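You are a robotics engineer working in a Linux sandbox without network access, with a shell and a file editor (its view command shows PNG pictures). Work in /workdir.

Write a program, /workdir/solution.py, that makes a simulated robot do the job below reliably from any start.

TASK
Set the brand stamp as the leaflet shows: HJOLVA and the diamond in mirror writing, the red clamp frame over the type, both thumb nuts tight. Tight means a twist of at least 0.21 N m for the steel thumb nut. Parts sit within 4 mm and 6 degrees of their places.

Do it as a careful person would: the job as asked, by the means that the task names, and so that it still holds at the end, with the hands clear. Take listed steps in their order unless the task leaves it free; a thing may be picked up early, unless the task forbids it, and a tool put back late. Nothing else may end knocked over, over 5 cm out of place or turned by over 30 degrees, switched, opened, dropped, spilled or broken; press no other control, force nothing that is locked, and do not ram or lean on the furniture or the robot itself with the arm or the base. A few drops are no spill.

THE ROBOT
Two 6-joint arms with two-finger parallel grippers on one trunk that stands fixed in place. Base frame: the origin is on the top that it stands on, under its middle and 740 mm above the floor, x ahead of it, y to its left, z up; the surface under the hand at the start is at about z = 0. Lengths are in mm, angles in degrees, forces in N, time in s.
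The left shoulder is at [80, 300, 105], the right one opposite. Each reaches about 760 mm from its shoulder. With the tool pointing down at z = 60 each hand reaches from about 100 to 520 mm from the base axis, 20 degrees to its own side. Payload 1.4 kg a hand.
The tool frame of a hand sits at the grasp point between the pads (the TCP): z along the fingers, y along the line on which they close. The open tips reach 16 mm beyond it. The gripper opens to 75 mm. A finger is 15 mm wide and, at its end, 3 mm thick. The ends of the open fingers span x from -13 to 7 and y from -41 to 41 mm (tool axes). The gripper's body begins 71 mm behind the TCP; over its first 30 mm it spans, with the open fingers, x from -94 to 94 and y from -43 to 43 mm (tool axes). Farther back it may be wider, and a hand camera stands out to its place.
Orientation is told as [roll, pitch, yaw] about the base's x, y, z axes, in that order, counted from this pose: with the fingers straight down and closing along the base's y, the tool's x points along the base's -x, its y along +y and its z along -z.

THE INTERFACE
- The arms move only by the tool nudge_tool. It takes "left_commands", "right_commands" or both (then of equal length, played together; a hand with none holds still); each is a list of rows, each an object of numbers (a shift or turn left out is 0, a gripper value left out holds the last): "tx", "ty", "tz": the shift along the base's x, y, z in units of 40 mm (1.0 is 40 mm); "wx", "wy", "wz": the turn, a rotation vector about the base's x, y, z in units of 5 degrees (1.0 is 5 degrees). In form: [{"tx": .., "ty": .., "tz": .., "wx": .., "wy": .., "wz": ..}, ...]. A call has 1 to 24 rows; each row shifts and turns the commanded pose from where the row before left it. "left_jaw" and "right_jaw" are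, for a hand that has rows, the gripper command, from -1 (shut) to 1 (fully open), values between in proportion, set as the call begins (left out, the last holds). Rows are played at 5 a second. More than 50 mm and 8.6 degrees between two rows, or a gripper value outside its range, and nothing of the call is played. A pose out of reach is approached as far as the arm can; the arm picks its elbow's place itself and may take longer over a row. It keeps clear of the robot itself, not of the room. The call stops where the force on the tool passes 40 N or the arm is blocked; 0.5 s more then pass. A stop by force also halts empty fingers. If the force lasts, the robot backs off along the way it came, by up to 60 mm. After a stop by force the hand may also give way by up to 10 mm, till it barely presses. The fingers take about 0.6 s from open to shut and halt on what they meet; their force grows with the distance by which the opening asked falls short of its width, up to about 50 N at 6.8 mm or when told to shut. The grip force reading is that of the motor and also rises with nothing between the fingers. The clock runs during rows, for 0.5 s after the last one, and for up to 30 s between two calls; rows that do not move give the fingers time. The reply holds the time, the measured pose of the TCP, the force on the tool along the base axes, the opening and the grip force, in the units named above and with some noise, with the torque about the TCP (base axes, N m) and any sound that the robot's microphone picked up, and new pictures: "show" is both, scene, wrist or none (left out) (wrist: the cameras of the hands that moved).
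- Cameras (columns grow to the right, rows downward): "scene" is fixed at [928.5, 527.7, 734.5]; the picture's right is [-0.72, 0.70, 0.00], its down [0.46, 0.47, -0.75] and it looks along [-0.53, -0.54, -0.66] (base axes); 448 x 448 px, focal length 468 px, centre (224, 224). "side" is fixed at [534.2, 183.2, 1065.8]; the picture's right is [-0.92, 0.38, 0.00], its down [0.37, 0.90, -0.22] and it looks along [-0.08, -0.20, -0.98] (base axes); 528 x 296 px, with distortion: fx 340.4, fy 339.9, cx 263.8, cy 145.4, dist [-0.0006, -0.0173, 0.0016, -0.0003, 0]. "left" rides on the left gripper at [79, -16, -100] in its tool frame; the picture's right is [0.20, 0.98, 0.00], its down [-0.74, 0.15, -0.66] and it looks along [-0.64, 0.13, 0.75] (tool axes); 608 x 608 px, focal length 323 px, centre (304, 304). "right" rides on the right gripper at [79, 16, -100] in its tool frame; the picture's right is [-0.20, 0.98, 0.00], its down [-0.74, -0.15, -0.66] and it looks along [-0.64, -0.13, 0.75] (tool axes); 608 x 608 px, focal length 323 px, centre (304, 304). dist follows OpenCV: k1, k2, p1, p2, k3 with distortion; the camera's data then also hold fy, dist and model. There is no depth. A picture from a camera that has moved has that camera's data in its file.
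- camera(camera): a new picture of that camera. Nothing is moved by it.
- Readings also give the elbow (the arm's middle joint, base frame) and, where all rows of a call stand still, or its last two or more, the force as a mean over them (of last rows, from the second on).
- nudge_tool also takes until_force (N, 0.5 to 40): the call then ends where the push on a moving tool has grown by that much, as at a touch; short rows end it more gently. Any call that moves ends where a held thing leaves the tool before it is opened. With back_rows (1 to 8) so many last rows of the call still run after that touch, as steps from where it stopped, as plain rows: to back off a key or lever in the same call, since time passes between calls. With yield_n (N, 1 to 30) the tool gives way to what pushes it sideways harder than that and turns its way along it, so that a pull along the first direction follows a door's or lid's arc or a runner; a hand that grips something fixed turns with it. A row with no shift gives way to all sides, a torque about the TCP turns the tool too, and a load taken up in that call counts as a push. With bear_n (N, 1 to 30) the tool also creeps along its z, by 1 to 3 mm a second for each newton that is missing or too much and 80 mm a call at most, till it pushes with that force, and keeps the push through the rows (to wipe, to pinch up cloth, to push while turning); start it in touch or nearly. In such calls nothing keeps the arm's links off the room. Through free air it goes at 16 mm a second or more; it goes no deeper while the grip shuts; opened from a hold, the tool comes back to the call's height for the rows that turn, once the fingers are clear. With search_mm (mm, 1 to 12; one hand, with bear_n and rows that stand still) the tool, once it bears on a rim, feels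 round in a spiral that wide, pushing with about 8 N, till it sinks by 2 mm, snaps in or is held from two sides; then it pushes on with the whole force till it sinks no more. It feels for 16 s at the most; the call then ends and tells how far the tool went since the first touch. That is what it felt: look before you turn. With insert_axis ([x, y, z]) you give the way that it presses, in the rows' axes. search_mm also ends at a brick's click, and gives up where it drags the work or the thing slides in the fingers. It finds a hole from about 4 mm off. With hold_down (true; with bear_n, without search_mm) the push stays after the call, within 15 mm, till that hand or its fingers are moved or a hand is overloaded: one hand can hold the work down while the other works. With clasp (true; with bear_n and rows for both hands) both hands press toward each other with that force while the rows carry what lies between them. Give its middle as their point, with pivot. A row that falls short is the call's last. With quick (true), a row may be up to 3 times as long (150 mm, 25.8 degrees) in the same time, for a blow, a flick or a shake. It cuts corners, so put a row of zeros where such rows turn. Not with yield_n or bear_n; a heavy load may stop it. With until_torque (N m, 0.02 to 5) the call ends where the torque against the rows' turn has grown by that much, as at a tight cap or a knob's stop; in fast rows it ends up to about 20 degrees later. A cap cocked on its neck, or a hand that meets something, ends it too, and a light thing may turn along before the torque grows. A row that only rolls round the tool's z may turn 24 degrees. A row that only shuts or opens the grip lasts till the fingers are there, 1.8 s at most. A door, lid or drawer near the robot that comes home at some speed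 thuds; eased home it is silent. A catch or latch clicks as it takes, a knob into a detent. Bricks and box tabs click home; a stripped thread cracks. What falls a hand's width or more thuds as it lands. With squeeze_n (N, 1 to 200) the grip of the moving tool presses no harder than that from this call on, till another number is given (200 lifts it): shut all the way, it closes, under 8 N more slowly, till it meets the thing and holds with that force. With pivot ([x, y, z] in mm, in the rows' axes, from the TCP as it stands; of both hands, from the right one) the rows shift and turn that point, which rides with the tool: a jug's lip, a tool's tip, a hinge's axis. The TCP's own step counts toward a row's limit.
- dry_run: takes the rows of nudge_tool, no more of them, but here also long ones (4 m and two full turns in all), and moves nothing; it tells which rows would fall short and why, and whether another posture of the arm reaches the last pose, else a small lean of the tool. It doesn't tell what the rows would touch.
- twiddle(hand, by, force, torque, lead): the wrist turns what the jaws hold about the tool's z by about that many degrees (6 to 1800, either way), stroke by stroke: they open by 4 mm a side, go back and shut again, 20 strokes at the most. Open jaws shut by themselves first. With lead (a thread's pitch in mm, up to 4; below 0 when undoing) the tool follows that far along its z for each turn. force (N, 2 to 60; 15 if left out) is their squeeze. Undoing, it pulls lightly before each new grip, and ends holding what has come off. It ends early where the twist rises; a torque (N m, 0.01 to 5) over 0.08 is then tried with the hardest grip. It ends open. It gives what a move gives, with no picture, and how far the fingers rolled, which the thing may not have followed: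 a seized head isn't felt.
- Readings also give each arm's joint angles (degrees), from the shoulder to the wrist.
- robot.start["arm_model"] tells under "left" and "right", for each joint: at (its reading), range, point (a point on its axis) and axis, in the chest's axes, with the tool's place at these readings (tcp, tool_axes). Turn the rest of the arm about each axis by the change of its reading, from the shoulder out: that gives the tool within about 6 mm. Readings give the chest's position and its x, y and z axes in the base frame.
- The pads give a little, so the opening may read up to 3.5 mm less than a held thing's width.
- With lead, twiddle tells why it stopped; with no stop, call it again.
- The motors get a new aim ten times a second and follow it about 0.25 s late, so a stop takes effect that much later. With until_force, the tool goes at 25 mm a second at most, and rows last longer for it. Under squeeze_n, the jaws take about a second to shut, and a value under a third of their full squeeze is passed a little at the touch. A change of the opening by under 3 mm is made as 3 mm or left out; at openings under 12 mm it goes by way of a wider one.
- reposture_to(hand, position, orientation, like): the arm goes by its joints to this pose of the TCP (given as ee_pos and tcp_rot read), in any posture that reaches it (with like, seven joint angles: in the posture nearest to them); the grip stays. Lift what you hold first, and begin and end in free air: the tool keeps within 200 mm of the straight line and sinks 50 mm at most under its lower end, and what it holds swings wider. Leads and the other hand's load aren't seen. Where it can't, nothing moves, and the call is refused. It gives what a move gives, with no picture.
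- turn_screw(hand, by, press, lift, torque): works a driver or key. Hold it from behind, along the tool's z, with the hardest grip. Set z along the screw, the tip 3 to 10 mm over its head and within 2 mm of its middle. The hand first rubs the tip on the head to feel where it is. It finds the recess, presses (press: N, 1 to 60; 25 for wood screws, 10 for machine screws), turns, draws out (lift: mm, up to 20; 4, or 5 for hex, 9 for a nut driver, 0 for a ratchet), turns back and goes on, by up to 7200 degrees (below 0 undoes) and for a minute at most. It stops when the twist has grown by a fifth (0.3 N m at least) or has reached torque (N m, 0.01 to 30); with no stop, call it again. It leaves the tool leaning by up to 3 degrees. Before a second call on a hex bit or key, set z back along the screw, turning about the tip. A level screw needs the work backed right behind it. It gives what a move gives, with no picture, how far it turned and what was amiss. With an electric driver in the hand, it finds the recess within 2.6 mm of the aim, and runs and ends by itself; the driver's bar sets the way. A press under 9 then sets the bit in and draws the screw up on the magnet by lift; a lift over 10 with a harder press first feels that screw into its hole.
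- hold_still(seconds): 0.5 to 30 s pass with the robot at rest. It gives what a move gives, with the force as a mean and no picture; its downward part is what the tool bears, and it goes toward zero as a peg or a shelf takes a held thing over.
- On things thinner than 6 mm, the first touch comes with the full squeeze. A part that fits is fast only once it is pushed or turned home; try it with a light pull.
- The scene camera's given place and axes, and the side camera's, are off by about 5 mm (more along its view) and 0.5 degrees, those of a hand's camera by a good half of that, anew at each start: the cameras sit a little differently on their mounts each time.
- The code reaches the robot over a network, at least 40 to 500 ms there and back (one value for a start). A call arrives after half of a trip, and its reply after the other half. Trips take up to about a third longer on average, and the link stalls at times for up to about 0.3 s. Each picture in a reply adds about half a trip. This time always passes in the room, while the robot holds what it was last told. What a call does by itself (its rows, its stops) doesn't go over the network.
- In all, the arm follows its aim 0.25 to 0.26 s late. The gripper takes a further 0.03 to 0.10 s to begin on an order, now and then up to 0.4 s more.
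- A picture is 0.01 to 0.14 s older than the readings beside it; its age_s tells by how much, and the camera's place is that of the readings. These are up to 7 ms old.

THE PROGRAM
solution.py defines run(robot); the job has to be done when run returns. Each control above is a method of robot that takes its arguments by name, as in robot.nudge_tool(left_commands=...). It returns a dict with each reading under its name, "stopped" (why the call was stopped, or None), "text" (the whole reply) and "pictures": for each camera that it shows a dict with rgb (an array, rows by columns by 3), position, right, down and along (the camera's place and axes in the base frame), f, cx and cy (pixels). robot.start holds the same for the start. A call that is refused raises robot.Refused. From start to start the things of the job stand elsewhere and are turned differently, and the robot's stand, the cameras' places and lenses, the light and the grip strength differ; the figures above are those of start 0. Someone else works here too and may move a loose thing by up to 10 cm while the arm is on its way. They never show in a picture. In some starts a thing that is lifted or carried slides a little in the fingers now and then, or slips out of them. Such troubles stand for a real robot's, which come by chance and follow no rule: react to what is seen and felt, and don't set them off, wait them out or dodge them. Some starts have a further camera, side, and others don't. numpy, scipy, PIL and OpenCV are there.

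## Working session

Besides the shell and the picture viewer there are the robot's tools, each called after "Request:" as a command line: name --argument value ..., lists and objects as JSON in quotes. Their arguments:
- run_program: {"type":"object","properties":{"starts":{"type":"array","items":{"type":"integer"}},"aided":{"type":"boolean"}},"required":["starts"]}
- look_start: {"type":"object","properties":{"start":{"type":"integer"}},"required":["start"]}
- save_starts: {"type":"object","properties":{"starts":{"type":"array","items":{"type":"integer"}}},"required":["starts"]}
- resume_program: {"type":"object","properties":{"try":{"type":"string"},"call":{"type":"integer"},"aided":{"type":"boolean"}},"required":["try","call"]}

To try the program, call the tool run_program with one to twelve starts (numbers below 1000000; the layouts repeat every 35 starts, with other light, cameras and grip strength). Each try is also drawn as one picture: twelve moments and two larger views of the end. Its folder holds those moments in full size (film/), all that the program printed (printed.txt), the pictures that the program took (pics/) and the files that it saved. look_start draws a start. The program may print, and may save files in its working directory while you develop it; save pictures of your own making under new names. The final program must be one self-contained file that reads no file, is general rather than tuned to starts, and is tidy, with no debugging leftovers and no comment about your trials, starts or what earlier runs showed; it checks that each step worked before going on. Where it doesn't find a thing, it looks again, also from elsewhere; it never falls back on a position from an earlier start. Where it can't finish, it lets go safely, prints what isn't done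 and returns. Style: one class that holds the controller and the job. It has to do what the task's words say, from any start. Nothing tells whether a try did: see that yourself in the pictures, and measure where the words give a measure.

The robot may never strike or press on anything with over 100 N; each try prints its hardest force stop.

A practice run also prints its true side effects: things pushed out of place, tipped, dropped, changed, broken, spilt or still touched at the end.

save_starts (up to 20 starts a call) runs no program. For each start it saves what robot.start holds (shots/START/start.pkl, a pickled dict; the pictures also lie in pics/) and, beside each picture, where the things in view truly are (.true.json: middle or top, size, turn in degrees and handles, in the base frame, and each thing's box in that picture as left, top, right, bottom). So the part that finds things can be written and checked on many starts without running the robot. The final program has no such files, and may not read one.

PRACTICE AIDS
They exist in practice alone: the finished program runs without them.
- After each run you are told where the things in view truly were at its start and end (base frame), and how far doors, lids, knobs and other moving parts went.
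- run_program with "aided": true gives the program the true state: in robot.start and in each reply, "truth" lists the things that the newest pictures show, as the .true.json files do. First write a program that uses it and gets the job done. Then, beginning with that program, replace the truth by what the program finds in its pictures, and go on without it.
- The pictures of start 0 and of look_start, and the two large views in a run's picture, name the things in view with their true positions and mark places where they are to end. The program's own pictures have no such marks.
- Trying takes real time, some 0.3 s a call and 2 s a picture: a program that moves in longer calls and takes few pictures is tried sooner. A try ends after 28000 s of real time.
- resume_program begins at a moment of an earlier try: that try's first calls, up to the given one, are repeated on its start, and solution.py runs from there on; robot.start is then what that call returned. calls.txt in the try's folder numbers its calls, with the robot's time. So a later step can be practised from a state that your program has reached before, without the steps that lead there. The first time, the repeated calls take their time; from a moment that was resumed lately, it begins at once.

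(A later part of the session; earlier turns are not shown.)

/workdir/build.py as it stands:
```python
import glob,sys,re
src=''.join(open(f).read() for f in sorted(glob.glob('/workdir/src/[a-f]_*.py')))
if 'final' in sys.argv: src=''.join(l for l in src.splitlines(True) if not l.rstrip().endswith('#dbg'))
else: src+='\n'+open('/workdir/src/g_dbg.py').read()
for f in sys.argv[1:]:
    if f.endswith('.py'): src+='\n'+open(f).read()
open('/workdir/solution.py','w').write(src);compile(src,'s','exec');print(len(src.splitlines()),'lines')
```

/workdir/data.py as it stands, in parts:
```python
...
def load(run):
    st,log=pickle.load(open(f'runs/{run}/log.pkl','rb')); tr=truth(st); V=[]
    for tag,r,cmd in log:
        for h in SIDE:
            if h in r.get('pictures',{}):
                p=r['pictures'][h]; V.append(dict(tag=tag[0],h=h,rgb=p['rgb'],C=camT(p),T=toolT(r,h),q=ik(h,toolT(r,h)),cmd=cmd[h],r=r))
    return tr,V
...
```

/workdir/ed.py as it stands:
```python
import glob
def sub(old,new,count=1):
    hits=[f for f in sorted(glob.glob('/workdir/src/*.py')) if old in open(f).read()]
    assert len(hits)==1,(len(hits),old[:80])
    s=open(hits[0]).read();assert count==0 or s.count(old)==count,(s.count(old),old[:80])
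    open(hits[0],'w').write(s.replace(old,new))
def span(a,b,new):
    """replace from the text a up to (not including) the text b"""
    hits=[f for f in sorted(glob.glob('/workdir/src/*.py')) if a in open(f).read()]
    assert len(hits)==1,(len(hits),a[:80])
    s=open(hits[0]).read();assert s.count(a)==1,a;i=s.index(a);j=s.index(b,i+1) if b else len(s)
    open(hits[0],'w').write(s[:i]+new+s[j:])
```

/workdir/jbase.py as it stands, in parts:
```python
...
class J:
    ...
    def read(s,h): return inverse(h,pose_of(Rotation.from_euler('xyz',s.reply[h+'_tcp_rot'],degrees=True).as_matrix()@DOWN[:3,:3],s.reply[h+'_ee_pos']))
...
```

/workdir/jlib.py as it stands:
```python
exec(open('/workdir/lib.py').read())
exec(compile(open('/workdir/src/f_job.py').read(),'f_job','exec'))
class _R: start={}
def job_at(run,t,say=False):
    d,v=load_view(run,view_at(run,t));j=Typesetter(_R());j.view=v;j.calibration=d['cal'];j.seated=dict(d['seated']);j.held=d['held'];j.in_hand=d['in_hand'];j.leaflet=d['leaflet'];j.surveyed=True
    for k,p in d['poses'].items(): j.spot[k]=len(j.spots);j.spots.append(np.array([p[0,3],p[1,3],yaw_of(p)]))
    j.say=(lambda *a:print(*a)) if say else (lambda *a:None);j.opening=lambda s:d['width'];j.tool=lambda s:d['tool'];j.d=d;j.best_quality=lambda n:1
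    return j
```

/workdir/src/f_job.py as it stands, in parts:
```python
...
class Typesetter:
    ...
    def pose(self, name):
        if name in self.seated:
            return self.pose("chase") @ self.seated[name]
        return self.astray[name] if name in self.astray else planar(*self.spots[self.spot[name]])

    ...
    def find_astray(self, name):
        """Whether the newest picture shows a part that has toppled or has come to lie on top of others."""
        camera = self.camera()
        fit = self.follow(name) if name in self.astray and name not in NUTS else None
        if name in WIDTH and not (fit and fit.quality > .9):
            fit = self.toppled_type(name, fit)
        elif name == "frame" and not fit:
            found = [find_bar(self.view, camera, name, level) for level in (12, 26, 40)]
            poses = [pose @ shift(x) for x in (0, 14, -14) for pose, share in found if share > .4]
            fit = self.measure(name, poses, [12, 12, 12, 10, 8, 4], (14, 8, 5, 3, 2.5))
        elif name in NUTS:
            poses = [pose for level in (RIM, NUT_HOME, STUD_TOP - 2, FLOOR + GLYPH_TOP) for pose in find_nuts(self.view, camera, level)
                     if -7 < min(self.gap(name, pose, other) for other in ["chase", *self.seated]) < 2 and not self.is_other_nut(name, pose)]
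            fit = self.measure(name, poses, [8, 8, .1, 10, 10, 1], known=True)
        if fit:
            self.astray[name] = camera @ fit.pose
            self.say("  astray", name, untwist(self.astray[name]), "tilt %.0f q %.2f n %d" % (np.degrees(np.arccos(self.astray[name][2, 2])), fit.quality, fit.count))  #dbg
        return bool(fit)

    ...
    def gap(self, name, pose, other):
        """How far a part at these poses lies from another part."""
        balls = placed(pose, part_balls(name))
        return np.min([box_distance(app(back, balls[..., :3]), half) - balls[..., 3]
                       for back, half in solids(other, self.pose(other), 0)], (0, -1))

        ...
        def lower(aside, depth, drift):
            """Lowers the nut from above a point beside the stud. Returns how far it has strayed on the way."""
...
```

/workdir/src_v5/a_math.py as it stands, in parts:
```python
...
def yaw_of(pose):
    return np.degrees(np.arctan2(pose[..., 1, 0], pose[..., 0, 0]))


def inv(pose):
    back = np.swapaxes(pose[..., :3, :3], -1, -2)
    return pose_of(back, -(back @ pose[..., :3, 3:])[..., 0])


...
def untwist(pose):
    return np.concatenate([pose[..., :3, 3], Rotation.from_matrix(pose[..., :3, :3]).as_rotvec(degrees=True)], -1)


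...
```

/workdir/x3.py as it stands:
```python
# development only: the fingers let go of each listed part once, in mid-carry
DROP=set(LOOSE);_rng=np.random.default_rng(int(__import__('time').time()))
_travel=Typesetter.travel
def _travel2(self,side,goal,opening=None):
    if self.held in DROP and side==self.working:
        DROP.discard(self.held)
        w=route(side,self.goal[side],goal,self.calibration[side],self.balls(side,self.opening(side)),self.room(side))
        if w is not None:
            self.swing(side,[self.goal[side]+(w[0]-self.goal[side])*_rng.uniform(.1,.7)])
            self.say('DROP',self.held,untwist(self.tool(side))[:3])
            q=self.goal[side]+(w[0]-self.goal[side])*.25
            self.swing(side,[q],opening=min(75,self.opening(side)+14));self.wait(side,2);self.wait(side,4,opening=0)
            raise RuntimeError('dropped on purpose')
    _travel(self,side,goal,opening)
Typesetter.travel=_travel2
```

```bash
cd /workdir; export OMP_NUM_THREADS=1 OPENBLAS_NUM_THREADS=1; cat > t67.py <<'E'
exec(open('/workdir/jlib.py').read())
np.set_printoptions(precision=1)
import time
true=job_at('024_start30',1807).pose('chase')
for t in (2044,2049,2057,2064,2076,2096,2101,2107,2170):
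    j=job_at('024_start30',t);j.spots[j.spot['chase']]=np.array([*true[:2,3],yaw_of(true)]);j.seated.pop('J',None);t0=time.time()
    ok=j.find_astray('J');print(t,ok and untwist(inv(true)@j.astray['J']),'%.1fs'%(time.time()-t0))
for t in (1580,1585,1590,1597,1602,1608,1614,1650,1680):
    j=job_at('024_start33',t);j.seated.pop('nut 2',None);j.held=None
    ok=j.find_astray('nut 2');print(t,ok and untwist(inv(j.pose('chase'))@j.astray['nut 2']), [x['centre'] for x in j.d['truth'] if 'nut' in x['name']], ok and j.astray['nut 2'][:3,3])
E
python3 t67.py | cut -c1-250
```

```text
2044 [65.2  0.7  8.9 -0.4  0.4 -0.8] 0.5s
2049 [65.1 -1.3 11.1 -0.1  0.5 -0.9] 0.5s
2057 False 0.5s
2064 False 0.4s
2076 [64.9  0.   8.6 -1.7  0.7 -0.7] 0.2s
2096 False 0.4s
2101 [64.4 -0.1  8.4 -1.   0.5 -0.7] 0.4s
2107 [64.8  1.6 10.3 -0.1  0.5 -1.7] 0.5s
2170 [64.9  0.3  9.3 -0.8  0.8 -0.9] 0.4s
1580 False [[375.0, 147.0, 33.0], [362.0, -94.0, 41.0]] False
1585 False [[375.0, 147.0, 33.0], [362.0, -94.0, 41.0]] False
1590 False [[375.0, 147.0, 33.0], [362.0, -94.0, 41.0]] False
1597 [112.3   2.2  26.8  46.  -19.4  86.9] [[375.0, 147.0, 33.0], [362.0, -94.0, 41.0]] [368.5 -85.6  26.8]
1602 [120.1   0.6  37.   46.9 -26.2  86.2] [[375.0, 147.0, 33.0], [362.0, -94.0, 41.0]] [366.6 -93.4  37. ]
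1608 False [[375.0, 147.0, 33.0], [362.0, -94.0, 41.0]] False
1614 [113.3   3.6  26.9  40.8 -19.3  87.7] [[375.0, 147.0, 33.0], [362.0, -94.0, 41.0]] [369.9 -86.7  26.9]
1650 False [[375.0, 147.0, 33.0], [362.0, -94.0, 41.0]] False
1680 [122.4   0.4  26.9  13.6 -16.4  91.1] [[375.0, 147.0, 33.0], [362.0, -94.0, 41.0]] [366.3 -95.7  26.9]
```

```bash
cd /workdir; export OMP_NUM_THREADS=1 OPENBLAS_NUM_THREADS=1; python3 - <<'E'
from ed import *
sub('if -7 < min(self.gap(name, pose, other) for other in ["chase", *self.seated]) < 2 and','if -4 < min(self.gap(name, pose, other) for other in ["chase", *self.seated]) < 2.5 and')
E
sed -i 's/_rng.uniform(.1,.7)/min(_rng.uniform(.1,1.4),1)/; s/q=self.goal\[side\]+(w\[0\]-self.goal\[side\])\*.25/q=self.goal[side]+(w[0]-self.goal[side])*.25+.01/' x3.py; python3 t41.py "[0,16,23]" | tail -5 | cut -c1-300; python3 build.py x3.py
```

```text
   TROUBLE the H does not sit in the fingers as it should> H:r(8.2) f:l(58.5)> f:l(33.3) 
   RAKE nut 1 left [678.7 -25.4   4.9   5.5  -2.8 124.9] [624.6 -63.3] 40> f:r(11.9) 
   TROUBLE the frame does not sit in the fingers as it should> f:r(14.4) n1:r(9.7) 
   TROUBLE the nut 1 does not sit in the fingers as it should> n1:r(9.6) [r38 88] n2:r(2.9) 
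   TROUBLE the nut 2 does not sit in the fingers as it should> n2:r(3.1) [r10 176] 27s
2347 lines
```

Request:
run_program --starts '[16,30,33,4,9,12]' --aided true

```text
start 16: the program ran to its end; ended at 2554 s after 1184 calls; force stops 0; side effects: none; picture: runs/025_start16/film.png
truly, at the start (base frame, mm): stamp chase middle [370.0, 32.0, 20.0], turned 94.0 degrees; diamond type middle [476.0, -67.0, 18.0], turned 41.0 degrees; letter a type middle [471.0, 7.0, 18.0], turned 28.0 degrees; letter v type middle [332.0, 288.0, 18.0], turned -40.0 degrees; letter l type middle [489.0, 107.0, 18.0], turned -52.0 degrees; letter o type middle [127.0, 239.0, 18.0], turned -13.0 degrees; letter j type middle [340.0, -212.0, 18.0], turned 41.0 degrees; letter h type middle [422.0, 315.0, 18.0], turned -128.0 degrees; clamp frame middle [251.0, 63.0, 5.0], turned -87.0 degrees; steel thumb nut middle [161.0, 341.0, 6.0], turned -25.0 degrees; steel thumb nut middle [182.0, -78.0, 6.0], turned -22.0 degrees; leaflet middle [643.0, 61.0, 133.0], turned -92.0 degrees; trial roll middle [690.0, -500.0, 49.0], turned -130.0 degrees
truly, at the end (base frame, mm): stamp chase middle [399.0, -273.0, 20.0], turned 95.0 degrees; diamond type middle [405.0, -349.0, 28.0], turned 95.0 degrees; letter a type middle [403.0, -325.0, 28.0], turned 95.0 degrees; letter v type middle [401.0, -298.0, 28.0], turned 95.0 degrees; letter l type middle [398.0, -273.0, 28.0], turned 95.0 degrees; letter o type middle [396.0, -248.0, 28.0], turned -85.0 degrees; letter j type middle [394.0, -224.0, 28.0], turned 95.0 degrees; letter h type middle [392.0, -201.0, 28.0], turned 95.0 degrees; clamp frame middle [398.0, -274.0, 23.0], turned 95.0 degrees; steel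 thumb nut middle [388.0, -154.0, 33.0], turned -39.0 degrees; steel thumb nut middle [410.0, -393.0, 33.0], turned -78.0 degrees
Trying again: dropped on purpose.
Trying again: the diamond was not seen under the hand.
Trying again: the place is no longer free.
Trying again: dropped on purpose.
Trying again: dropped on purpose.
Trying again: dropped on purpose.
Trying again: dropped on purpose.
Trying again: dropped on purpose.
Trying again: dropped on purpose.
Trying again: dropped on purpose.
Trying again: dropped on purpose.
Trying again: dropped on purpose.
The stamp is set.

start 30: the program ran to its end; ended at 1791 s after 984 calls; force stops 0; side effects: none; picture: runs/025_start30/film.png
truly, at the start (base frame, mm): stamp chase middle [491.0, 56.0, 20.0], turned -124.0 degrees; diamond type middle [261.0, -4.0, 18.0], turned -167.0 degrees; letter a type middle [304.0, -56.0, 18.0], turned 149.0 degrees; letter v type middle [645.0, 199.0, 18.0], turned -12.0 degrees; letter l type middle [206.0, 69.0, 18.0], turned 117.0 degrees; letter o type middle [537.0, 390.0, 18.0], turned -138.0 degrees; letter j type middle [151.0, -19.0, 18.0], turned 0.0 degrees; letter h type middle [313.0, 268.0, 18.0], turned -28.0 degrees; clamp frame middle [375.0, 153.0, 5.0], turned -118.0 degrees; steel thumb nut middle [314.0, 400.0, 6.0], turned -27.0 degrees; steel thumb nut middle [209.0, -90.0, 6.0], turned -12.0 degrees; trial roll middle [276.0, -488.0, 49.0], turned -175.0 degrees; leaflet middle [566.0, -155.0, 133.0], turned -135.0 degrees
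truly, at the end (base frame, mm): stamp chase middle [491.0, 56.0, 20.0], turned -124.0 degrees; diamond type middle [534.0, 118.0, 28.0], turned 55.0 degrees; letter a type middle [520.0, 99.0, 28.0], turned -125.0 degrees; letter v type middle [505.0, 76.0, 28.0], turned -125.0 degrees; letter l type middle [491.0, 56.0, 28.0], turned -125.0 degrees; letter o type middle [477.0, 36.0, 28.0], turned 55.0 degrees; letter j type middle [464.0, 16.0, 28.0], turned -125.0 degrees; letter h type middle [450.0, -4.0, 28.0], turned 55.0 degrees; clamp frame middle [535.0, 24.0, 16.0], turned -124.0 degrees; steel thumb nut middle [314.0, 400.0, 6.0], turned -27.0 degrees; steel thumb nut middle [211.0, -87.0, 14.0], turned -25.0 degrees; trial roll middle [276.0, -488.0, 49.0], turned -175.0 degrees; leaflet middle [566.0, -155.0, 133.0], turned -135.0 degrees
Trying again: dropped on purpose.
Trying again: dropped on purpose.
Trying again: the fingers did not get down beside the A.
Trying again: dropped on purpose.
Trying again: dropped on purpose.
Trying again: dropped on purpose.
Trying again: dropped on purpose.
Trying again: dropped on purpose.
Trying again: dropped on purpose.
Trying again: the fingers cannot get at the frame.
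Trying again: the fingers cannot get at the frame.
Trying again: the fingers cannot get at the frame.
Trying again: the fingers cannot get at the frame.
Trying again: the fingers cannot get at the frame.
Trying again: the fingers cannot get at the frame.
Trying again: the fingers cannot get at the frame.
Trying again: the fingers cannot get at the frame.
Trying again: the fingers cannot get at the frame.
Trying again: the fingers cannot get at the frame.
Trying again: the fingers cannot get at the frame.
Trying again: the fingers cannot get at the frame.
Trying again: the fingers cannot get at the frame.
Trying again: the fingers cannot get at the frame.
Trying again: the fingers cannot get at the frame.
Trying again: the fingers cannot get at the frame.
Trying again: the fingers cannot get at the frame.
Trying again: the fingers cannot get at the frame.
Trying again: the fingers cannot get at the frame.
Trying again: the fingers cannot get at the frame.
Trying again: the fingers cannot get at the frame.
Trying again: the fingers cannot get at the frame.
Trying again: the fingers cannot get at the frame.
Trying again: the fingers cannot get at the frame.
Trying again: the fingers cannot get at the frame.
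Trying again: the fingers cannot get at the frame.
Trying again: the fingers cannot get at the frame.
Trying again: the fingers cannot get at the frame.
Trying again: the fingers cannot get at the frame.
Giving up: the frame has failed too often.
Not done: the frame is not set, the nut 1 is not set, the nut 2 is not set.

start 33: the program ran to its end; ended at 2455 s after 1357 calls; force stops 0; side effects: none; picture: runs/025_start33/film.png
truly, at the start (base frame, mm): stamp chase middle [371.0, 27.0, 20.0], turned -92.0 degrees; diamond type middle [311.0, -310.0, 18.0], turned -140.0 degrees; letter a type middle [149.0, -66.0, 18.0], turned 177.0 degrees; letter v type middle [469.0, 112.0, 18.0], turned 41.0 degrees; letter l type middle [466.0, -109.0, 18.0], turned -76.0 degrees; letter o type middle [381.0, 226.0, 18.0], turned -75.0 degrees; letter j type middle [207.0, -123.0, 18.0], turned 168.0 degrees; letter h type middle [467.0, 267.0, 18.0], turned -138.0 degrees; clamp frame middle [232.0, 119.0, 5.0], turned -95.0 degrees; steel thumb nut middle [420.0, 322.0, 6.0], turned -82.0 degrees; steel thumb nut middle [280.0, -124.0, 6.0], turned 41.0 degrees; leaflet middle [624.0, 47.0, 133.0], turned -85.0 degrees; trial roll middle [690.0, -500.0, 49.0], turned -130.0 degrees
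truly, at the end (base frame, mm): stamp chase middle [371.0, 27.0, 20.0], turned -92.0 degrees; diamond type middle [373.0, 103.0, 28.0], turned -92.0 degrees; letter a type middle [372.0, 79.0, 28.0], turned -92.0 degrees; letter v type middle [371.0, 52.0, 28.0], turned -92.0 degrees; letter l type middle [371.0, 28.0, 28.0], turned -92.0 degrees; letter o type middle [369.0, 3.0, 28.0], turned -92.0 degrees; letter j type middle [369.0, -21.0, 28.0], turned -92.0 degrees; letter h type middle [368.0, -44.0, 28.0], turned -92.0 degrees; clamp frame middle [371.0, 27.0, 23.0], turned -92.0 degrees; steel thumb nut middle [375.0, 147.0, 33.0], turned -89.0 degrees; steel thumb nut middle [303.0, -111.0, 14.0], turned 88.0 degrees; leaflet middle [624.0, 47.0, 133.0], turned -85.0 degrees
Trying again: dropped on purpose.
Trying again: dropped on purpose.
Trying again: dropped on purpose.
Trying again: dropped on purpose.
Trying again: dropped on purpose.
Trying again: dropped on purpose.
Trying again: dropped on purpose.
Trying again: dropped on purpose.
Trying again: the right arm was stopped: stopped in row 3 (right hand): the arm was blocked; the commanded pose is now the measured one.
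Trying again: the right arm was stopped: stopped in row 9 (right hand): the held thing left the tool; the commanded pose is now the measured one.
Trying again: dropped on purpose.
Trying again: dropped on purpose.
Giving up: the nut 2 cannot be found.
Not done: the nut 2 is not set.

start 4: the program ran to its end; ended at 2216 s after 1176 calls; force stops 3, the hardest at 44 N; side effects: none; picture: runs/025_start4/film.png
truly, at the start (base frame, mm): stamp chase middle [323.0, 69.0, 20.0], turned -96.0 degrees; diamond type middle [480.0, -113.0, 18.0], turned -116.0 degrees; letter a type middle [131.0, -28.0, 18.0], turned 92.0 degrees; letter v type middle [450.0, 219.0, 18.0], turned 147.0 degrees; letter l type middle [257.0, -133.0, 18.0], turned 89.0 degrees; letter o type middle [344.0, 479.0, 18.0], turned -51.0 degrees; letter j type middle [447.0, -4.0, 18.0], turned 53.0 degrees; letter h type middle [160.0, 365.0, 18.0], turned -56.0 degrees; clamp frame middle [215.0, 100.0, 5.0], turned -90.0 degrees; steel thumb nut middle [427.0, 149.0, 6.0], turned -117.0 degrees; steel thumb nut middle [333.0, -118.0, 6.0], turned -60.0 degrees; leaflet middle [591.0, 145.0, 133.0], turned -89.0 degrees; trial roll middle [640.0, -450.0, 49.0], turned -130.0 degrees
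truly, at the end (base frame, mm): stamp chase middle [298.0, 51.0, 20.0], turned -103.0 degrees; diamond type middle [315.0, 125.0, 28.0], turned 77.0 degrees; letter a type middle [309.0, 103.0, 28.0], turned -103.0 degrees; letter v type middle [303.0, 76.0, 28.0], turned -103.0 degrees; letter l type middle [298.0, 52.0, 28.0], turned -103.0 degrees; letter o type middle [292.0, 28.0, 28.0], turned -104.0 degrees; letter j type middle [287.0, 5.0, 28.0], turned -104.0 degrees; letter h type middle [281.0, -17.0, 28.0], turned -104.0 degrees; clamp frame middle [298.0, 51.0, 23.0], turned -103.0 degrees; steel thumb nut middle [325.0, 168.0, 33.0], turned 101.0 degrees; steel thumb nut middle [270.0, -65.0, 40.0], turned -138.0 degrees; leaflet middle [591.0, 145.0, 133.0], turned -89.0 degrees; trial roll middle [640.0, -450.0, 49.0], turned -130.0 degrees
Trying again: dropped on purpose.
Trying again: dropped on purpose.
Trying again: dropped on purpose.
Trying again: dropped on purpose.
Trying again: dropped on purpose.
Trying again: dropped on purpose.
Trying again: dropped on purpose.
Trying again: dropped on purpose.
Trying again: dropped on purpose.
Trying again: dropped on purpose.
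Trying again: the right arm was stopped: stopped in row 1 (right hand): the force on the tool passed its limit at 40 N (the readings are from after the stop); the commanded pose is now the measured one.
Trying again: the nut 2 was not seen under the hand.
Trying again: the right arm was stopped: stopped in row 3 (right hand): the force on the tool passed its limit at 41 N (the readings are from after the stop); the commanded pose is now the measured one.
Trying again: the nut 2 was not seen under the hand.
Trying again: the right arm did not arrive.
Trying again: the right arm did not arrive.
Trying again: the right arm did not arrive.
Trying again: the right arm did not arrive.
Trying again: the right arm did not arrive.
Trying again: the right arm did not arrive.
Trying again: the right arm did not arrive.
Trying again: the right arm did not arrive.
Trying again: the right arm did not arrive.
Trying again: the right arm did not arrive.
Trying again: the right arm did not arrive.
Trying again: the right arm did not arrive.
Trying again: the right arm did not arrive.
Trying again: the right arm did not arrive.
Trying again: the right arm did not arrive.
Trying again: the right arm did not arrive.
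Trying again: the right arm did not arrive.
Trying again: the right arm did not arrive.
Trying again: the right arm did not arrive.
Trying again: the right arm was stopped: stopped in row 6 (right hand): the held thing left the tool; the commanded pose is now the measured one.
Trying again: the nut 2 was not seen under the hand.
Trying again: the right arm was stopped: stopped in row 3 (right hand): the force on the tool passed its limit at 44 N (the readings are from after the stop); the commanded pose is now the measured one.
Giving up: the nut 2 has failed too often.
Not done: the nut 2 is not set.

start 9: the program ran to its end; ended at 2685 s after 1164 calls; force stops 0; side effects: none; picture: runs/025_start9/film.png
truly, at the start (base frame, mm): stamp chase middle [387.0, 56.0, 20.0], turned 89.0 degrees; diamond type middle [173.0, -14.0, 18.0], turned 66.0 degrees; letter a type middle [301.0, -131.0, 18.0], turned -129.0 degrees; letter v type middle [321.0, 408.0, 18.0], turned 102.0 degrees; letter l type middle [463.0, -101.0, 18.0], turned 73.0 degrees; letter o type middle [479.0, 7.0, 18.0], turned -153.0 degrees; letter j type middle [174.0, -120.0, 18.0], turned -47.0 degrees; letter h type middle [497.0, 156.0, 18.0], turned 72.0 degrees; clamp frame middle [190.0, 224.0, 5.0], turned 91.0 degrees; steel thumb nut middle [300.0, 66.0, 6.0], turned 53.0 degrees; steel thumb nut middle [493.0, -185.0, 6.0], turned 107.0 degrees; leaflet middle [649.0, 97.0, 133.0], turned -92.0 degrees; trial roll middle [690.0, -500.0, 49.0], turned -130.0 degrees
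truly, at the end (base frame, mm): stamp chase middle [387.0, 56.0, 20.0], turned 89.0 degrees; diamond type middle [386.0, -21.0, 28.0], turned 90.0 degrees; letter a type middle [386.0, 3.0, 28.0], turned 90.0 degrees; letter v type middle [386.0, 30.0, 28.0], turned 90.0 degrees; letter l type middle [387.0, 54.0, 28.0], turned 90.0 degrees; letter o type middle [387.0, 79.0, 28.0], turned 90.0 degrees; letter j type middle [388.0, 103.0, 28.0], turned 90.0 degrees; letter h type middle [387.0, 127.0, 28.0], turned -90.0 degrees; clamp frame middle [387.0, 56.0, 23.0], turned 90.0 degrees; steel thumb nut middle [388.0, 176.0, 33.0], turned 71.0 degrees; steel thumb nut middle [386.0, -64.0, 33.0], turned -171.0 degrees; leaflet middle [649.0, 97.0, 133.0], turned -92.0 degrees
Trying again: the left arm was stopped: stopped in row 12 (left hand): the held thing left the tool; the commanded pose is now the measured one.
Trying again: dropped on purpose.
Trying again: the diamond was not seen under the hand.
Trying again: dropped on purpose.
Trying again: dropped on purpose.
Trying again: the left arm was stopped: stopped in row 10 (left hand): the held thing left the tool; the commanded pose is now the measured one.
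Trying again: dropped on purpose.
Trying again: dropped on purpose.
Trying again: the left arm was stopped: stopped in row 7 (left hand): the held thing left the tool; the commanded pose is now the measured one.
Trying again: dropped on purpose.
Trying again: dropped on purpose.
Trying again: the left arm was stopped: stopped in row 12 (left hand): the held thing left the tool; the commanded pose is now the measured one.
Trying again: dropped on purpose.
Trying again: dropped on purpose.
Trying again: the nut 1 was not seen under the hand.
Trying again: dropped on purpose.
The stamp is set.

start 12: the program ran to its end; ended at 3527 s after 1694 calls; force stops 0; side effects: none; picture: runs/025_start12/film.png
truly, at the start (base frame, mm): stamp chase middle [406.0, 97.0, 20.0], turned -138.0 degrees; diamond type middle [269.0, -71.0, 18.0], turned -34.0 degrees; letter a type middle [248.0, 183.0, 18.0], turned 84.0 degrees; letter v type middle [587.0, 144.0, 18.0], turned -123.0 degrees; letter l type middle [500.0, 57.0, 18.0], turned -156.0 degrees; letter o type middle [452.0, 355.0, 18.0], turned 117.0 degrees; letter j type middle [184.0, 246.0, 18.0], turned 55.0 degrees; letter h type middle [605.0, 234.0, 18.0], turned -83.0 degrees; clamp frame middle [320.0, 147.0, 5.0], turned -137.0 degrees; steel thumb nut middle [450.0, 272.0, 6.0], turned 88.0 degrees; steel thumb nut middle [162.0, -63.0, 6.0], turned -169.0 degrees; trial roll middle [276.0, -488.0, 49.0], turned -175.0 degrees; leaflet middle [577.0, -84.0, 133.0], turned -137.0 degrees
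truly, at the end (base frame, mm): stamp chase middle [407.0, 98.0, 20.0], turned -138.0 degrees; diamond type middle [464.0, 148.0, 28.0], turned -138.0 degrees; letter a type middle [448.0, 130.0, 29.0], turned -138.0 degrees; letter v type middle [426.0, 114.0, 28.0], turned -138.0 degrees; letter l type middle [408.0, 98.0, 28.0], turned -138.0 degrees; letter o type middle [389.0, 82.0, 28.0], turned -138.0 degrees; letter j type middle [371.0, 66.0, 28.0], turned -138.0 degrees; letter h type middle [354.0, 51.0, 28.0], turned -138.0 degrees; clamp frame middle [250.0, 116.0, 5.0], turned 60.0 degrees; steel thumb nut middle [450.0, 274.0, 6.0], turned 90.0 degrees; steel thumb nut middle [162.0, -63.0, 6.0], turned -169.0 degrees; trial roll middle [276.0, -488.0, 49.0], turned -175.0 degrees; leaflet middle [577.0, -84.0, 133.0], turned -137.0 degrees
Trying again: dropped on purpose.
Trying again: dropped on purpose.
Trying again: dropped on purpose.
Trying again: dropped on purpose.
Trying again: dropped on purpose.
Trying again: dropped on purpose.
Trying again: dropped on purpose.
Trying again: dropped on purpose.
Trying again: the frame does not sit right.
Trying again: the frame does not go down.
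Trying again: the frame does not go down.
Trying again: the frame does not go down.
Trying again: the frame does not go down.
Trying again: the frame does not go down.
Trying again: the frame does not go down.
Trying again: the frame does not go down.
Trying again: the frame does not go down.
Trying again: the frame does not go down.
Trying again: the frame does not go down.
Trying again: the frame does not go down.
Trying again: the frame does not go down.
Trying again: the frame does not go down.
Trying again: the frame does not go down.
Trying again: the frame does not go down.
Trying again: the frame was not seen under the hand.
Trying again: the frame does not go down.
Trying again: the frame does not go down.
Giving up: the frame has failed too often.
Not done: the frame is not set, the nut 1 is not set, the nut 2 is not set.
```

```bash
cd /workdir; export OMP_NUM_THREADS=1 OPENBLAS_NUM_THREADS=1; cat > t68.py <<'E'
# true moves of things over a run
import sys,glob,pickle,numpy as np
last={}
for f in sorted(glob.glob('/workdir/runs/%s/v*.pkl'%sys.argv[1])):
    d=pickle.load(open(f,'rb'))
    for t in d.get('truth') or []:
        n=t['name'];c=np.array(t['centre'])
        if len(sys.argv)>2 and not any(a in n for a in sys.argv[2:]): continue
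        if 'nut' in n:
            if not any(k.startswith('nut') and np.abs(v-c).max()<1.5 for k,v in last.items()): print(round(d['t']),'nut',c,t.get('yaw'),d['held']);last['nut%d'%len(last)]=c
            continue
        if n in last and np.abs(c-last[n]).max()>1.2 and (d['held'] or '?').lower() not in n.split(): print(round(d['t']),n,last[n],c)
        last[n]=c
E
python3 t68.py 025_start12 "letter a" chase frame | head -20; grep -n "DROP\|TROUBLE\|seat \|DRAG" runs/025_start12/log.txt | cut -c1-130 | head -50
```

```text
281 letter a type [248. 183.  18.] [442. 122.  30.]
324 letter a type [237.  -7.  74.] [247. -22.  15.]
372 letter a type [263. -57.  81.] [255. -40.  18.]
422 letter a type [285. -66.  79.] [279. -66.  18.]
467 letter a type [437. 127.  77.] [445. 132.  28.]
1262 clamp frame [319. 146.   5.] [321. 118.   5.]
1284 letter a type [446. 133.  28.] [462. 114.  31.]
1361 clamp frame [434.  52.  57.] [406.  97.  42.]
1430 clamp frame [247. 120.  65.] [243. 122.   5.]
1561 clamp frame [253. 134.  63.] [247. 123.   5.]
1823 clamp frame [242. 108.  66.] [251. 116.   5.]
2056 clamp frame [255. 134.  63.] [249. 123.   5.]
2178 letter a type [462. 114.  31.] [461. 116.  31.]
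2284 clamp frame [234.  92.  62.] [248. 111.   5.]
2403 letter a type [461. 116.  31.] [457. 120.  31.]
2507 clamp frame [210.  15.  63.] [220.   4.   5.]
2734 clamp frame [256. 136.  68.] [248. 122.   5.]
2958 clamp frame [306. 283.  66.] [304. 269.   5.]
3195 clamp frame [256. 135.  66.] [245. 122.   5.]
3497 letter a type [451. 127.  29.] [448. 130.  29.]
71:  87 DROP diamond [451.3 142.7  94.1]
72:  91 TROUBLE dropped on purpose
151: 231   seat diamond [-1.9 -0.2  0.  -0.4  0.1 -1.7] q 0.93 n 80 ray -1.5
165: 269 DROP A [432.4 127.1  90.8]
166: 273 TROUBLE dropped on purpose
275: 467   seat A [-0.6 -0.1 -1.1 -0.6 -0.1  1.1] q 0.94 n 84 ray 1.2
289: 501 DROP V [484.8  69.   92.5]
290: 505 TROUBLE dropped on purpose
371: 635   seat V [-0.3  0.1 -0.6 -0.3  0.1  0.3] q 0.95 n 74 ray 0.5
384: 656 DROP L [422.4  71.9  89.7]
385: 660 TROUBLE dropped on purpose
442: 770   seat L [-0.5  0.3 -1.2  0.5  0.3 -0.1] q 1.00 n 58 ray 1.1
457: 798 DROP O [404.8 268.2  85.3]
458: 802 TROUBLE dropped on purpose
551: 959   seat O [ 0.2 -0.3 -1.1  0.3 -0.2 -0.1] q 0.95 n 87 ray 0.9
564: 986 DROP J [196.7 227.2 133.4]
566: 990 TROUBLE dropped on purpose
638:1136   seat J [-2.   0.4 -1.4  0.3  3.7  0.1] q 0.97 n 62 ray 2.4
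649:1166 DROP H [265.6 -33.7  92. ]
650:1171 TROUBLE dropped on purpose
681:1230   seat H [-0.2 -0.5 -0.8 -0.1  0.4 -0.5] q 0.99 n 89 ray 0.5
695:1251 DROP frame [337.1 133.3  80. ]
696:1255 TROUBLE dropped on purpose
729:1361   seat frame [-0.1 -1.  17.4 -9.1 -6.  -0.6] q 0.95 n 198 ray -9.0
735:1377   seat frame [ 0.  -2.  18.2 -8.7 -5.7 -1.1] q 0.98 n 193 ray -12.2
736:1377 TROUBLE the frame does not sit right
782:1530 TROUBLE the frame does not go down
798:1568   seat H [ 0.1 -0.9 -1.2  0.4  0.2 -0.2] q 1.00 n 40 ray 1.5
826:1681 TROUBLE the frame does not go down
848:1796 TROUBLE the frame does not go down
867:1835   seat H [-0.6 -0.8 -1.2  0.4 -0.1 -0. ] q 1.00 n 40 ray 1.6
892:1940 TROUBLE the frame does not go down
909:2022 TROUBLE the frame does not go down
925:2063   seat H [-0.1 -1.1 -1.4  0.3  0.1 -0.3] q 1.00 n 40 ray 1.7
949:2172 TROUBLE the frame does not go down
968:2253 TROUBLE the frame does not go down
983:2290   seat H [-0.6 -0.8 -1.3  0.4 -0.1 -0. ] q 0.98 n 41 ray 1.6
1009:2397 TROUBLE the frame does not go down
1027:2478 TROUBLE the frame does not go down
1045:2516   seat H [-0.2 -0.7 -1.3  0.4  0.2 -0.4] q 1.00 n 40 ray 1.4
1070:2621 TROUBLE the frame does not go down
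1089:2704 TROUBLE the frame does not go down
1105:2741   seat H [-0.5 -0.9 -1.6  0.4  0.   0.2] q 1.00 n 40 ray 1.8
1130:2849 TROUBLE the frame does not go down
1148:2926 TROUBLE the frame does not go down
1164:2967   seat H [-0.2 -0.9 -1.   0.3  0.2  0.1] q 1.00 n 40 ray 1.3
1189:3079 TROUBLE the frame does not go down
1206:3161 TROUBLE the frame does not go down
1222:3202   seat H [-0.2 -1.  -1.1  0.2 -0.1  0.2] q 1.00 n 41 ray 1.4
1233:3228 TROUBLE the frame was not seen under the hand
```

```bash
cd /workdir; grep -n -B12 -A6 "DRAG" runs/025_start16/log.txt | cut -c1-150 | grep -v "look\|saw\|  no " | head -60; echo; python3 t68.py 025_start30 nut frame; python3 t68.py 025_start33 nut;  python3 t68.py 025_start4 nut; grep "DROP" runs/025_start30/log.txt runs/025_start33/log.txt
```

```text
638-1371   shut 53.2
639-1375 FIT frame
640-1376 DROP frame [302.2  36.   80.9]
641-1381 TROUBLE dropped on purpose
642-1381 CHECKPOINT 680 frame
650:1397 DRAG 5.5 right [ 393.9 -286.8    0.     0.     0.    94.2] 10 []
654-1410   chase [0.1 0.1 0.3] 0.13 153
655-1421   stud 7.3
656-1424   pull 6.0 lag 15.2 [-0.3 15.3  3.  -1.  -0.7 -1.1] [1.1, 15.0, 0.0]

3 nut [314. 400.   6.] -27.0 None
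3 nut [209. -90.   6.] -12.0 None
662 nut [211. -93.   6.] -10.0 A
706 nut [221. -91.  14.] -30.0 A
1377 nut [211. -87.  14.] -25.0 None
1569 clamp frame [375. 153.   5.] [535.  24.  16.]
3 nut [420. 322.   6.] -82.0 None
3 nut [ 280. -124.    6.] 41.0 None
1820 nut [398. 271.   6.] -92.0 None
1840 nut [373. 147.  68.] -84.0 nut 1
1867 nut [375. 147.  41.] -84.0 None
2138 nut [375. 147.  33.] -89.0 None
2176 nut [ 303. -111.   14.] 88.0 None
3 nut [427. 149.   6.] -117.0 None
3 nut [ 333. -118.    6.] -60.0 None
1306 nut [431. 148.   6.] -115.0 None
1462 nut [435. 182.   6.] 152.0 None
1498 nut [334. 187.  66.] 115.0 nut 1
1524 nut [336. 188.  41.] 114.0 None
1812 nut [336. 188.  33.] 108.0 None
1847 nut [310. -51.  41.] -47.0 None
1878 nut [328. 184.  33.] 81.0 nut 2
1878 nut [196. -17.  42.] -113.0 nut 2
1898 nut [196. -17.  40.] -112.0 None
2119 nut [325. 175.  33.] 89.0 None
2119 nut [219. -41.  40.] -107.0 None
2167 nut [325. 168.  33.] 101.0 nut 2
2167 nut [270. -65.  40.] -137.0 nut 2
runs/025_start30/log.txt: 172 DROP diamond [457.9 113.5 105.6]
runs/025_start30/log.txt: 306 DROP A [425.1  74.4  88.9]
runs/025_start30/log.txt: 903 DROP V [308.8   4.7  90.6]
runs/025_start30/log.txt:1000 DROP L [298.2 -30.1  93.2]
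runs/025_start30/log.txt:1153 DROP O [369.7  34.6  91.7]
runs/025_start30/log.txt:1297 DROP J [296.   13.  102.4]
runs/025_start30/log.txt:1461 DROP H [301.4 207.9  92. ]
runs/025_start30/log.txt:1556 DROP frame [531.2  20.9  81.7]
runs/025_start33/log.txt:  76 DROP diamond [374.6  98.8  96.1]
runs/025_start33/log.txt: 208 DROP A [276.1 -13.9  91.2]
runs/025_start33/log.txt: 308 DROP V [425.   78.3  86.3]
runs/025_start33/log.txt: 512 DROP L [415.1 -34.2  87.3]
runs/025_start33/log.txt: 651 DROP O [367.4  -1.9  89.3]
runs/025_start33/log.txt: 776 DROP J [ 195.2 -104.2  100.2]
runs/025_start33/log.txt:1453 DROP H [428.8 100.9  94.9]
runs/025_start33/log.txt:1628 DROP frame [427.6  45.5  82.3]
runs/025_start33/log.txt:1809 DROP nut 1 [400.8 271.   80.2]
runs/025_start33/log.txt:2166 DROP nut 2 [ 315.6 -109.2   83.7]
```

```bash
cd /workdir && wc -l src/*.py && cat src/a_math.py src/b_arm.py
```

```text
    76 src/a_math.py
   104 src/b_arm.py
   253 src/c_shapes.py
   318 src/d_find.py
   229 src/e_room.py
  1313 src/f_job.py
    37 src/g_dbg.py
  2330 total
from collections import namedtuple
from contextlib import suppress
from functools import partial

import cv2
import numpy as np
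from scipy.spatial.transform import Rotation


# ---------------------------------------------------------------- poses (4 x 4, mm and degrees)
def norm(v):
    return np.linalg.norm(v, axis=-1)


def unit(v):
    return v / np.maximum(norm(v), 1e-9)[..., None]


def pose_of(rotation, position):
    rotation, position = np.asarray(rotation, float), np.asarray(position, float)
    pose = np.zeros(np.broadcast_shapes(rotation.shape[:-2], position.shape[:-1]) + (4, 4))
    pose[..., :3, :3], pose[..., :3, 3], pose[..., 3, 3] = rotation, position, 1
    return pose


def shift(x=0., y=0., z=0.):
    return pose_of(np.eye(3), np.stack(np.broadcast_arrays(x, y, z), -1))


def turn(axis, degrees):
    """A turn about the x (0), y (1) or z (2) axis."""
    angle = np.radians(np.asarray(degrees, float))
    pose, j, k = np.zeros(angle.shape + (4, 4)), (axis + 1) % 3, (axis + 2) % 3
    pose[..., axis, axis] = pose[..., 3, 3] = 1
    pose[..., j, j] = pose[..., k, k] = np.cos(angle)
    pose[..., k, j], pose[..., j, k] = np.sin(angle), -np.sin(angle)
    return pose


def planar(x, y, yaw):
    return shift(x, y) @ turn(2, yaw)


def yaw_of(pose):
    return np.degrees(np.arctan2(pose[..., 1, 0], pose[..., 0, 0]))


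def inv(pose):
    back = np.swapaxes(pose[..., :3, :3], -1, -2)
    return pose_of(back, -(back @ pose[..., :3, 3:])[..., 0])


def app(pose, points):
    place = pose[..., None, :3, 3] if pose.ndim > 2 else pose[:3, 3]
    return np.asarray(points, float) @ np.swapaxes(pose[..., :3, :3], -1, -2) + place


def twist(step):
    """The pose of a shift and a rotation vector."""
    step = np.asarray(step, float)
    return pose_of(Rotation.from_rotvec(step[..., 3:], degrees=True).as_matrix(), step[..., :3])


def untwist(pose):
    return np.concatenate([pose[..., :3, 3], Rotation.from_matrix(pose[..., :3, :3]).as_rotvec(degrees=True)], -1)


def between(a, b, count):
    """Evenly spaced poses on the straight way from a to b, without a."""
    return a @ twist(np.linspace(0, 1, count + 1)[1:, None] * untwist(inv(a) @ b))


def grid(*axes):
    return np.stack(np.meshgrid(*axes, indexing="ij"), -1).reshape(-1, len(axes)).astype(float)


# ---------------------------------------------------------------- the arms
SIDE = {"left": 1, "right": -1}
FEET = np.array([(60, 300), (60, -300)])
DOWN = turn(1, 180)
TOOL = shift(166.4, 0, -44) @ turn(1, 90)
MOUNT = {"left": twist([78.8, -16.2, -99.8, -34.357, -27.962, 74.714]),
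         "right": twist([78.8, 16.2, -99.8, -29.513, -36.254, 96.824])}
LOW, HIGH = np.array([-115., -35, 4, -88, -88, -118]), np.array([115., 112, 160, 88, 88, 118])
AXES = 2, 1, 1, 1, 2, 0
LINK_MASS = 1.24, .85, .46, .35, .6
LINK_CENTRE = (0, 0, 132), (120, 0, 50), (55, 0, 25), (0, 0, 0), (70, 0, -10)
STIFFNESS = np.radians([80, 80, 80, 10, 10, 10])          # N m a degree
FRICTION = np.array([.36, .3, 1.1, .82, .87, .73])        # degrees by which a joint trails its aim
FRICTION_BY_LOAD = np.array([0, .12, 0, 0, 0, 0])
DROOP = np.array([0, .025, .03, .2, 1, 0])                # degrees a N m that the readings show
BEND = np.array([0, .04, .04, .42, 1.22, .19])            # degrees a N m that they do not show
PLAY = np.array([.18, .06, .02, .04, .06, .08])

# An arm's calibration: joint zeros (6), shift (3) and tilt (2) of its foot, shift (3) and turn (3) of its camera.
CALIBRATION = np.array([0, .35, 0, 0, 0, 0, 0, 0, 0, 0, -.9, 0, 0, 0, 0, 0, 0])
CALIBRATION_SD = np.array([.5, .5, .4, 2, 1.5, 3.5, 12, 12, 6, .35, .4, 2.2, 2.2, 3.5, .2, .2, .2])


def links(side, q):
    q = np.asarray(q, float)
    frames = [shift(60, 300 * SIDE[side], 105) @ turn(2, q[..., 0])]
    for j, offset in enumerate([(20, 0, 0), (0, 0, 264), (245, 0, 60), (74, 0, 0), (0, 0, 0)], 1):
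        frames.append(frames[-1] @ shift(*offset) @ turn(AXES[j], q[..., j] - 90 * (j == 2)))
    return frames


def forward(side, q):
    return links(side, q)[-1] @ TOOL


def inverse(side, pose):
    """Joint angles for a tool pose as the motors read it; NaN out of reach."""
    wrist = pose @ inv(TOOL)
    x, y, z = np.moveaxis(wrist[..., :3, 3] - [60, 300 * SIDE[side], 105], -1, 0)
    q0 = np.degrees(np.arctan2(y, x))
    m = turn(2, -q0) @ wrist
    pitch = np.arctan2(-m[..., 2, 0], m[..., 0, 0])
    out, up = np.hypot(x, y) - 20 - 74 * np.cos(pitch), z + 74 * np.sin(pitch)
    d, upper, fore = np.hypot(out, up), 264, np.hypot(245, 60)
    with np.errstate(invalid="ignore"):
        q1 = np.degrees(np.arctan2(out, up) - np.arccos((d * d + upper ** 2 - fore ** 2) / (2 * d * upper)))
        q2 = np.degrees(np.arccos((d * d - upper ** 2 - fore ** 2) / (2 * upper * fore)) + np.arctan2(60, 245))
    return np.stack([q0, q1, q2, np.degrees(pitch) - q1 - q2 + 90, np.degrees(np.arcsin(np.clip(m[..., 1, 0], -1, 1))),
                     np.degrees(np.arctan2(-m[..., 1, 2], m[..., 1, 1]))], -1)


def leeway(q):
    """Degrees left to the nearest joint limit or to the stretched elbow."""
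    room = np.minimum(np.minimum(q - LOW, HIGH - q).min(-1), (q[..., 2] - 22) / 2)
    return np.nan_to_num(room, nan=-99)


def remoteness(points):
    """How far points lie from the nearer arm's foot."""
    return norm(points[..., None, :2] - FEET).min(-1)


def awkwardness(points):
    """By how much points lie too far from the nearer arm, or too near to it, for an easy grip."""
    return np.maximum(np.abs(remoteness(points) - 355) - 185, 0)


def torques(frames, point, force, joints=6):
    """What a force at a point does to the first joints, in N m."""
    return np.stack([(np.cross(point - f[..., :3, 3], force) * f[..., :3, AXES[j]]).sum(-1) / 1000 * (j < joints)
                     for j, f in enumerate(frames)], -1)


def own_weight(side, q):
    frames = links(side, q)
    return sum(torques(frames, (frames[k] @ shift(*centre))[..., :3, 3], [0, 0, -9.81 * mass], k + 1)
               for k, (mass, centre) in enumerate(zip(LINK_MASS, LINK_CENTRE), 1))


def aim_for_force(side, q, force):
    """How far the aim has to lie beyond the joints for the tool to push with this force."""
    frames = links(side, q)
    return torques(frames, (frames[-1] @ TOOL)[..., :3, 3], force) / STIFFNESS


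def rows_through(tools):
    """The robot's command rows that lead from the first pose through the others."""
    steps = np.c_[np.diff(tools[:, :3, 3], axis=0) / 40, untwist(tools[1:] @ inv(tools[:-1]))[:, 3:] / 5]
    return [dict(zip(("tx", "ty", "tz", "wx", "wy", "wz"), step)) for step in steps.tolist()]


def foot_error(side, calibration):
    foot = shift(60, 300 * SIDE[side])
    return foot @ twist(np.r_[calibration[6:11], 0]) @ inv(foot)


def true_tool(side, q, calibration):
    return foot_error(side, calibration) @ forward(side, q + calibration[:6])


def true_mount(side, calibration):
    return MOUNT[side] @ twist(calibration[11:])
```

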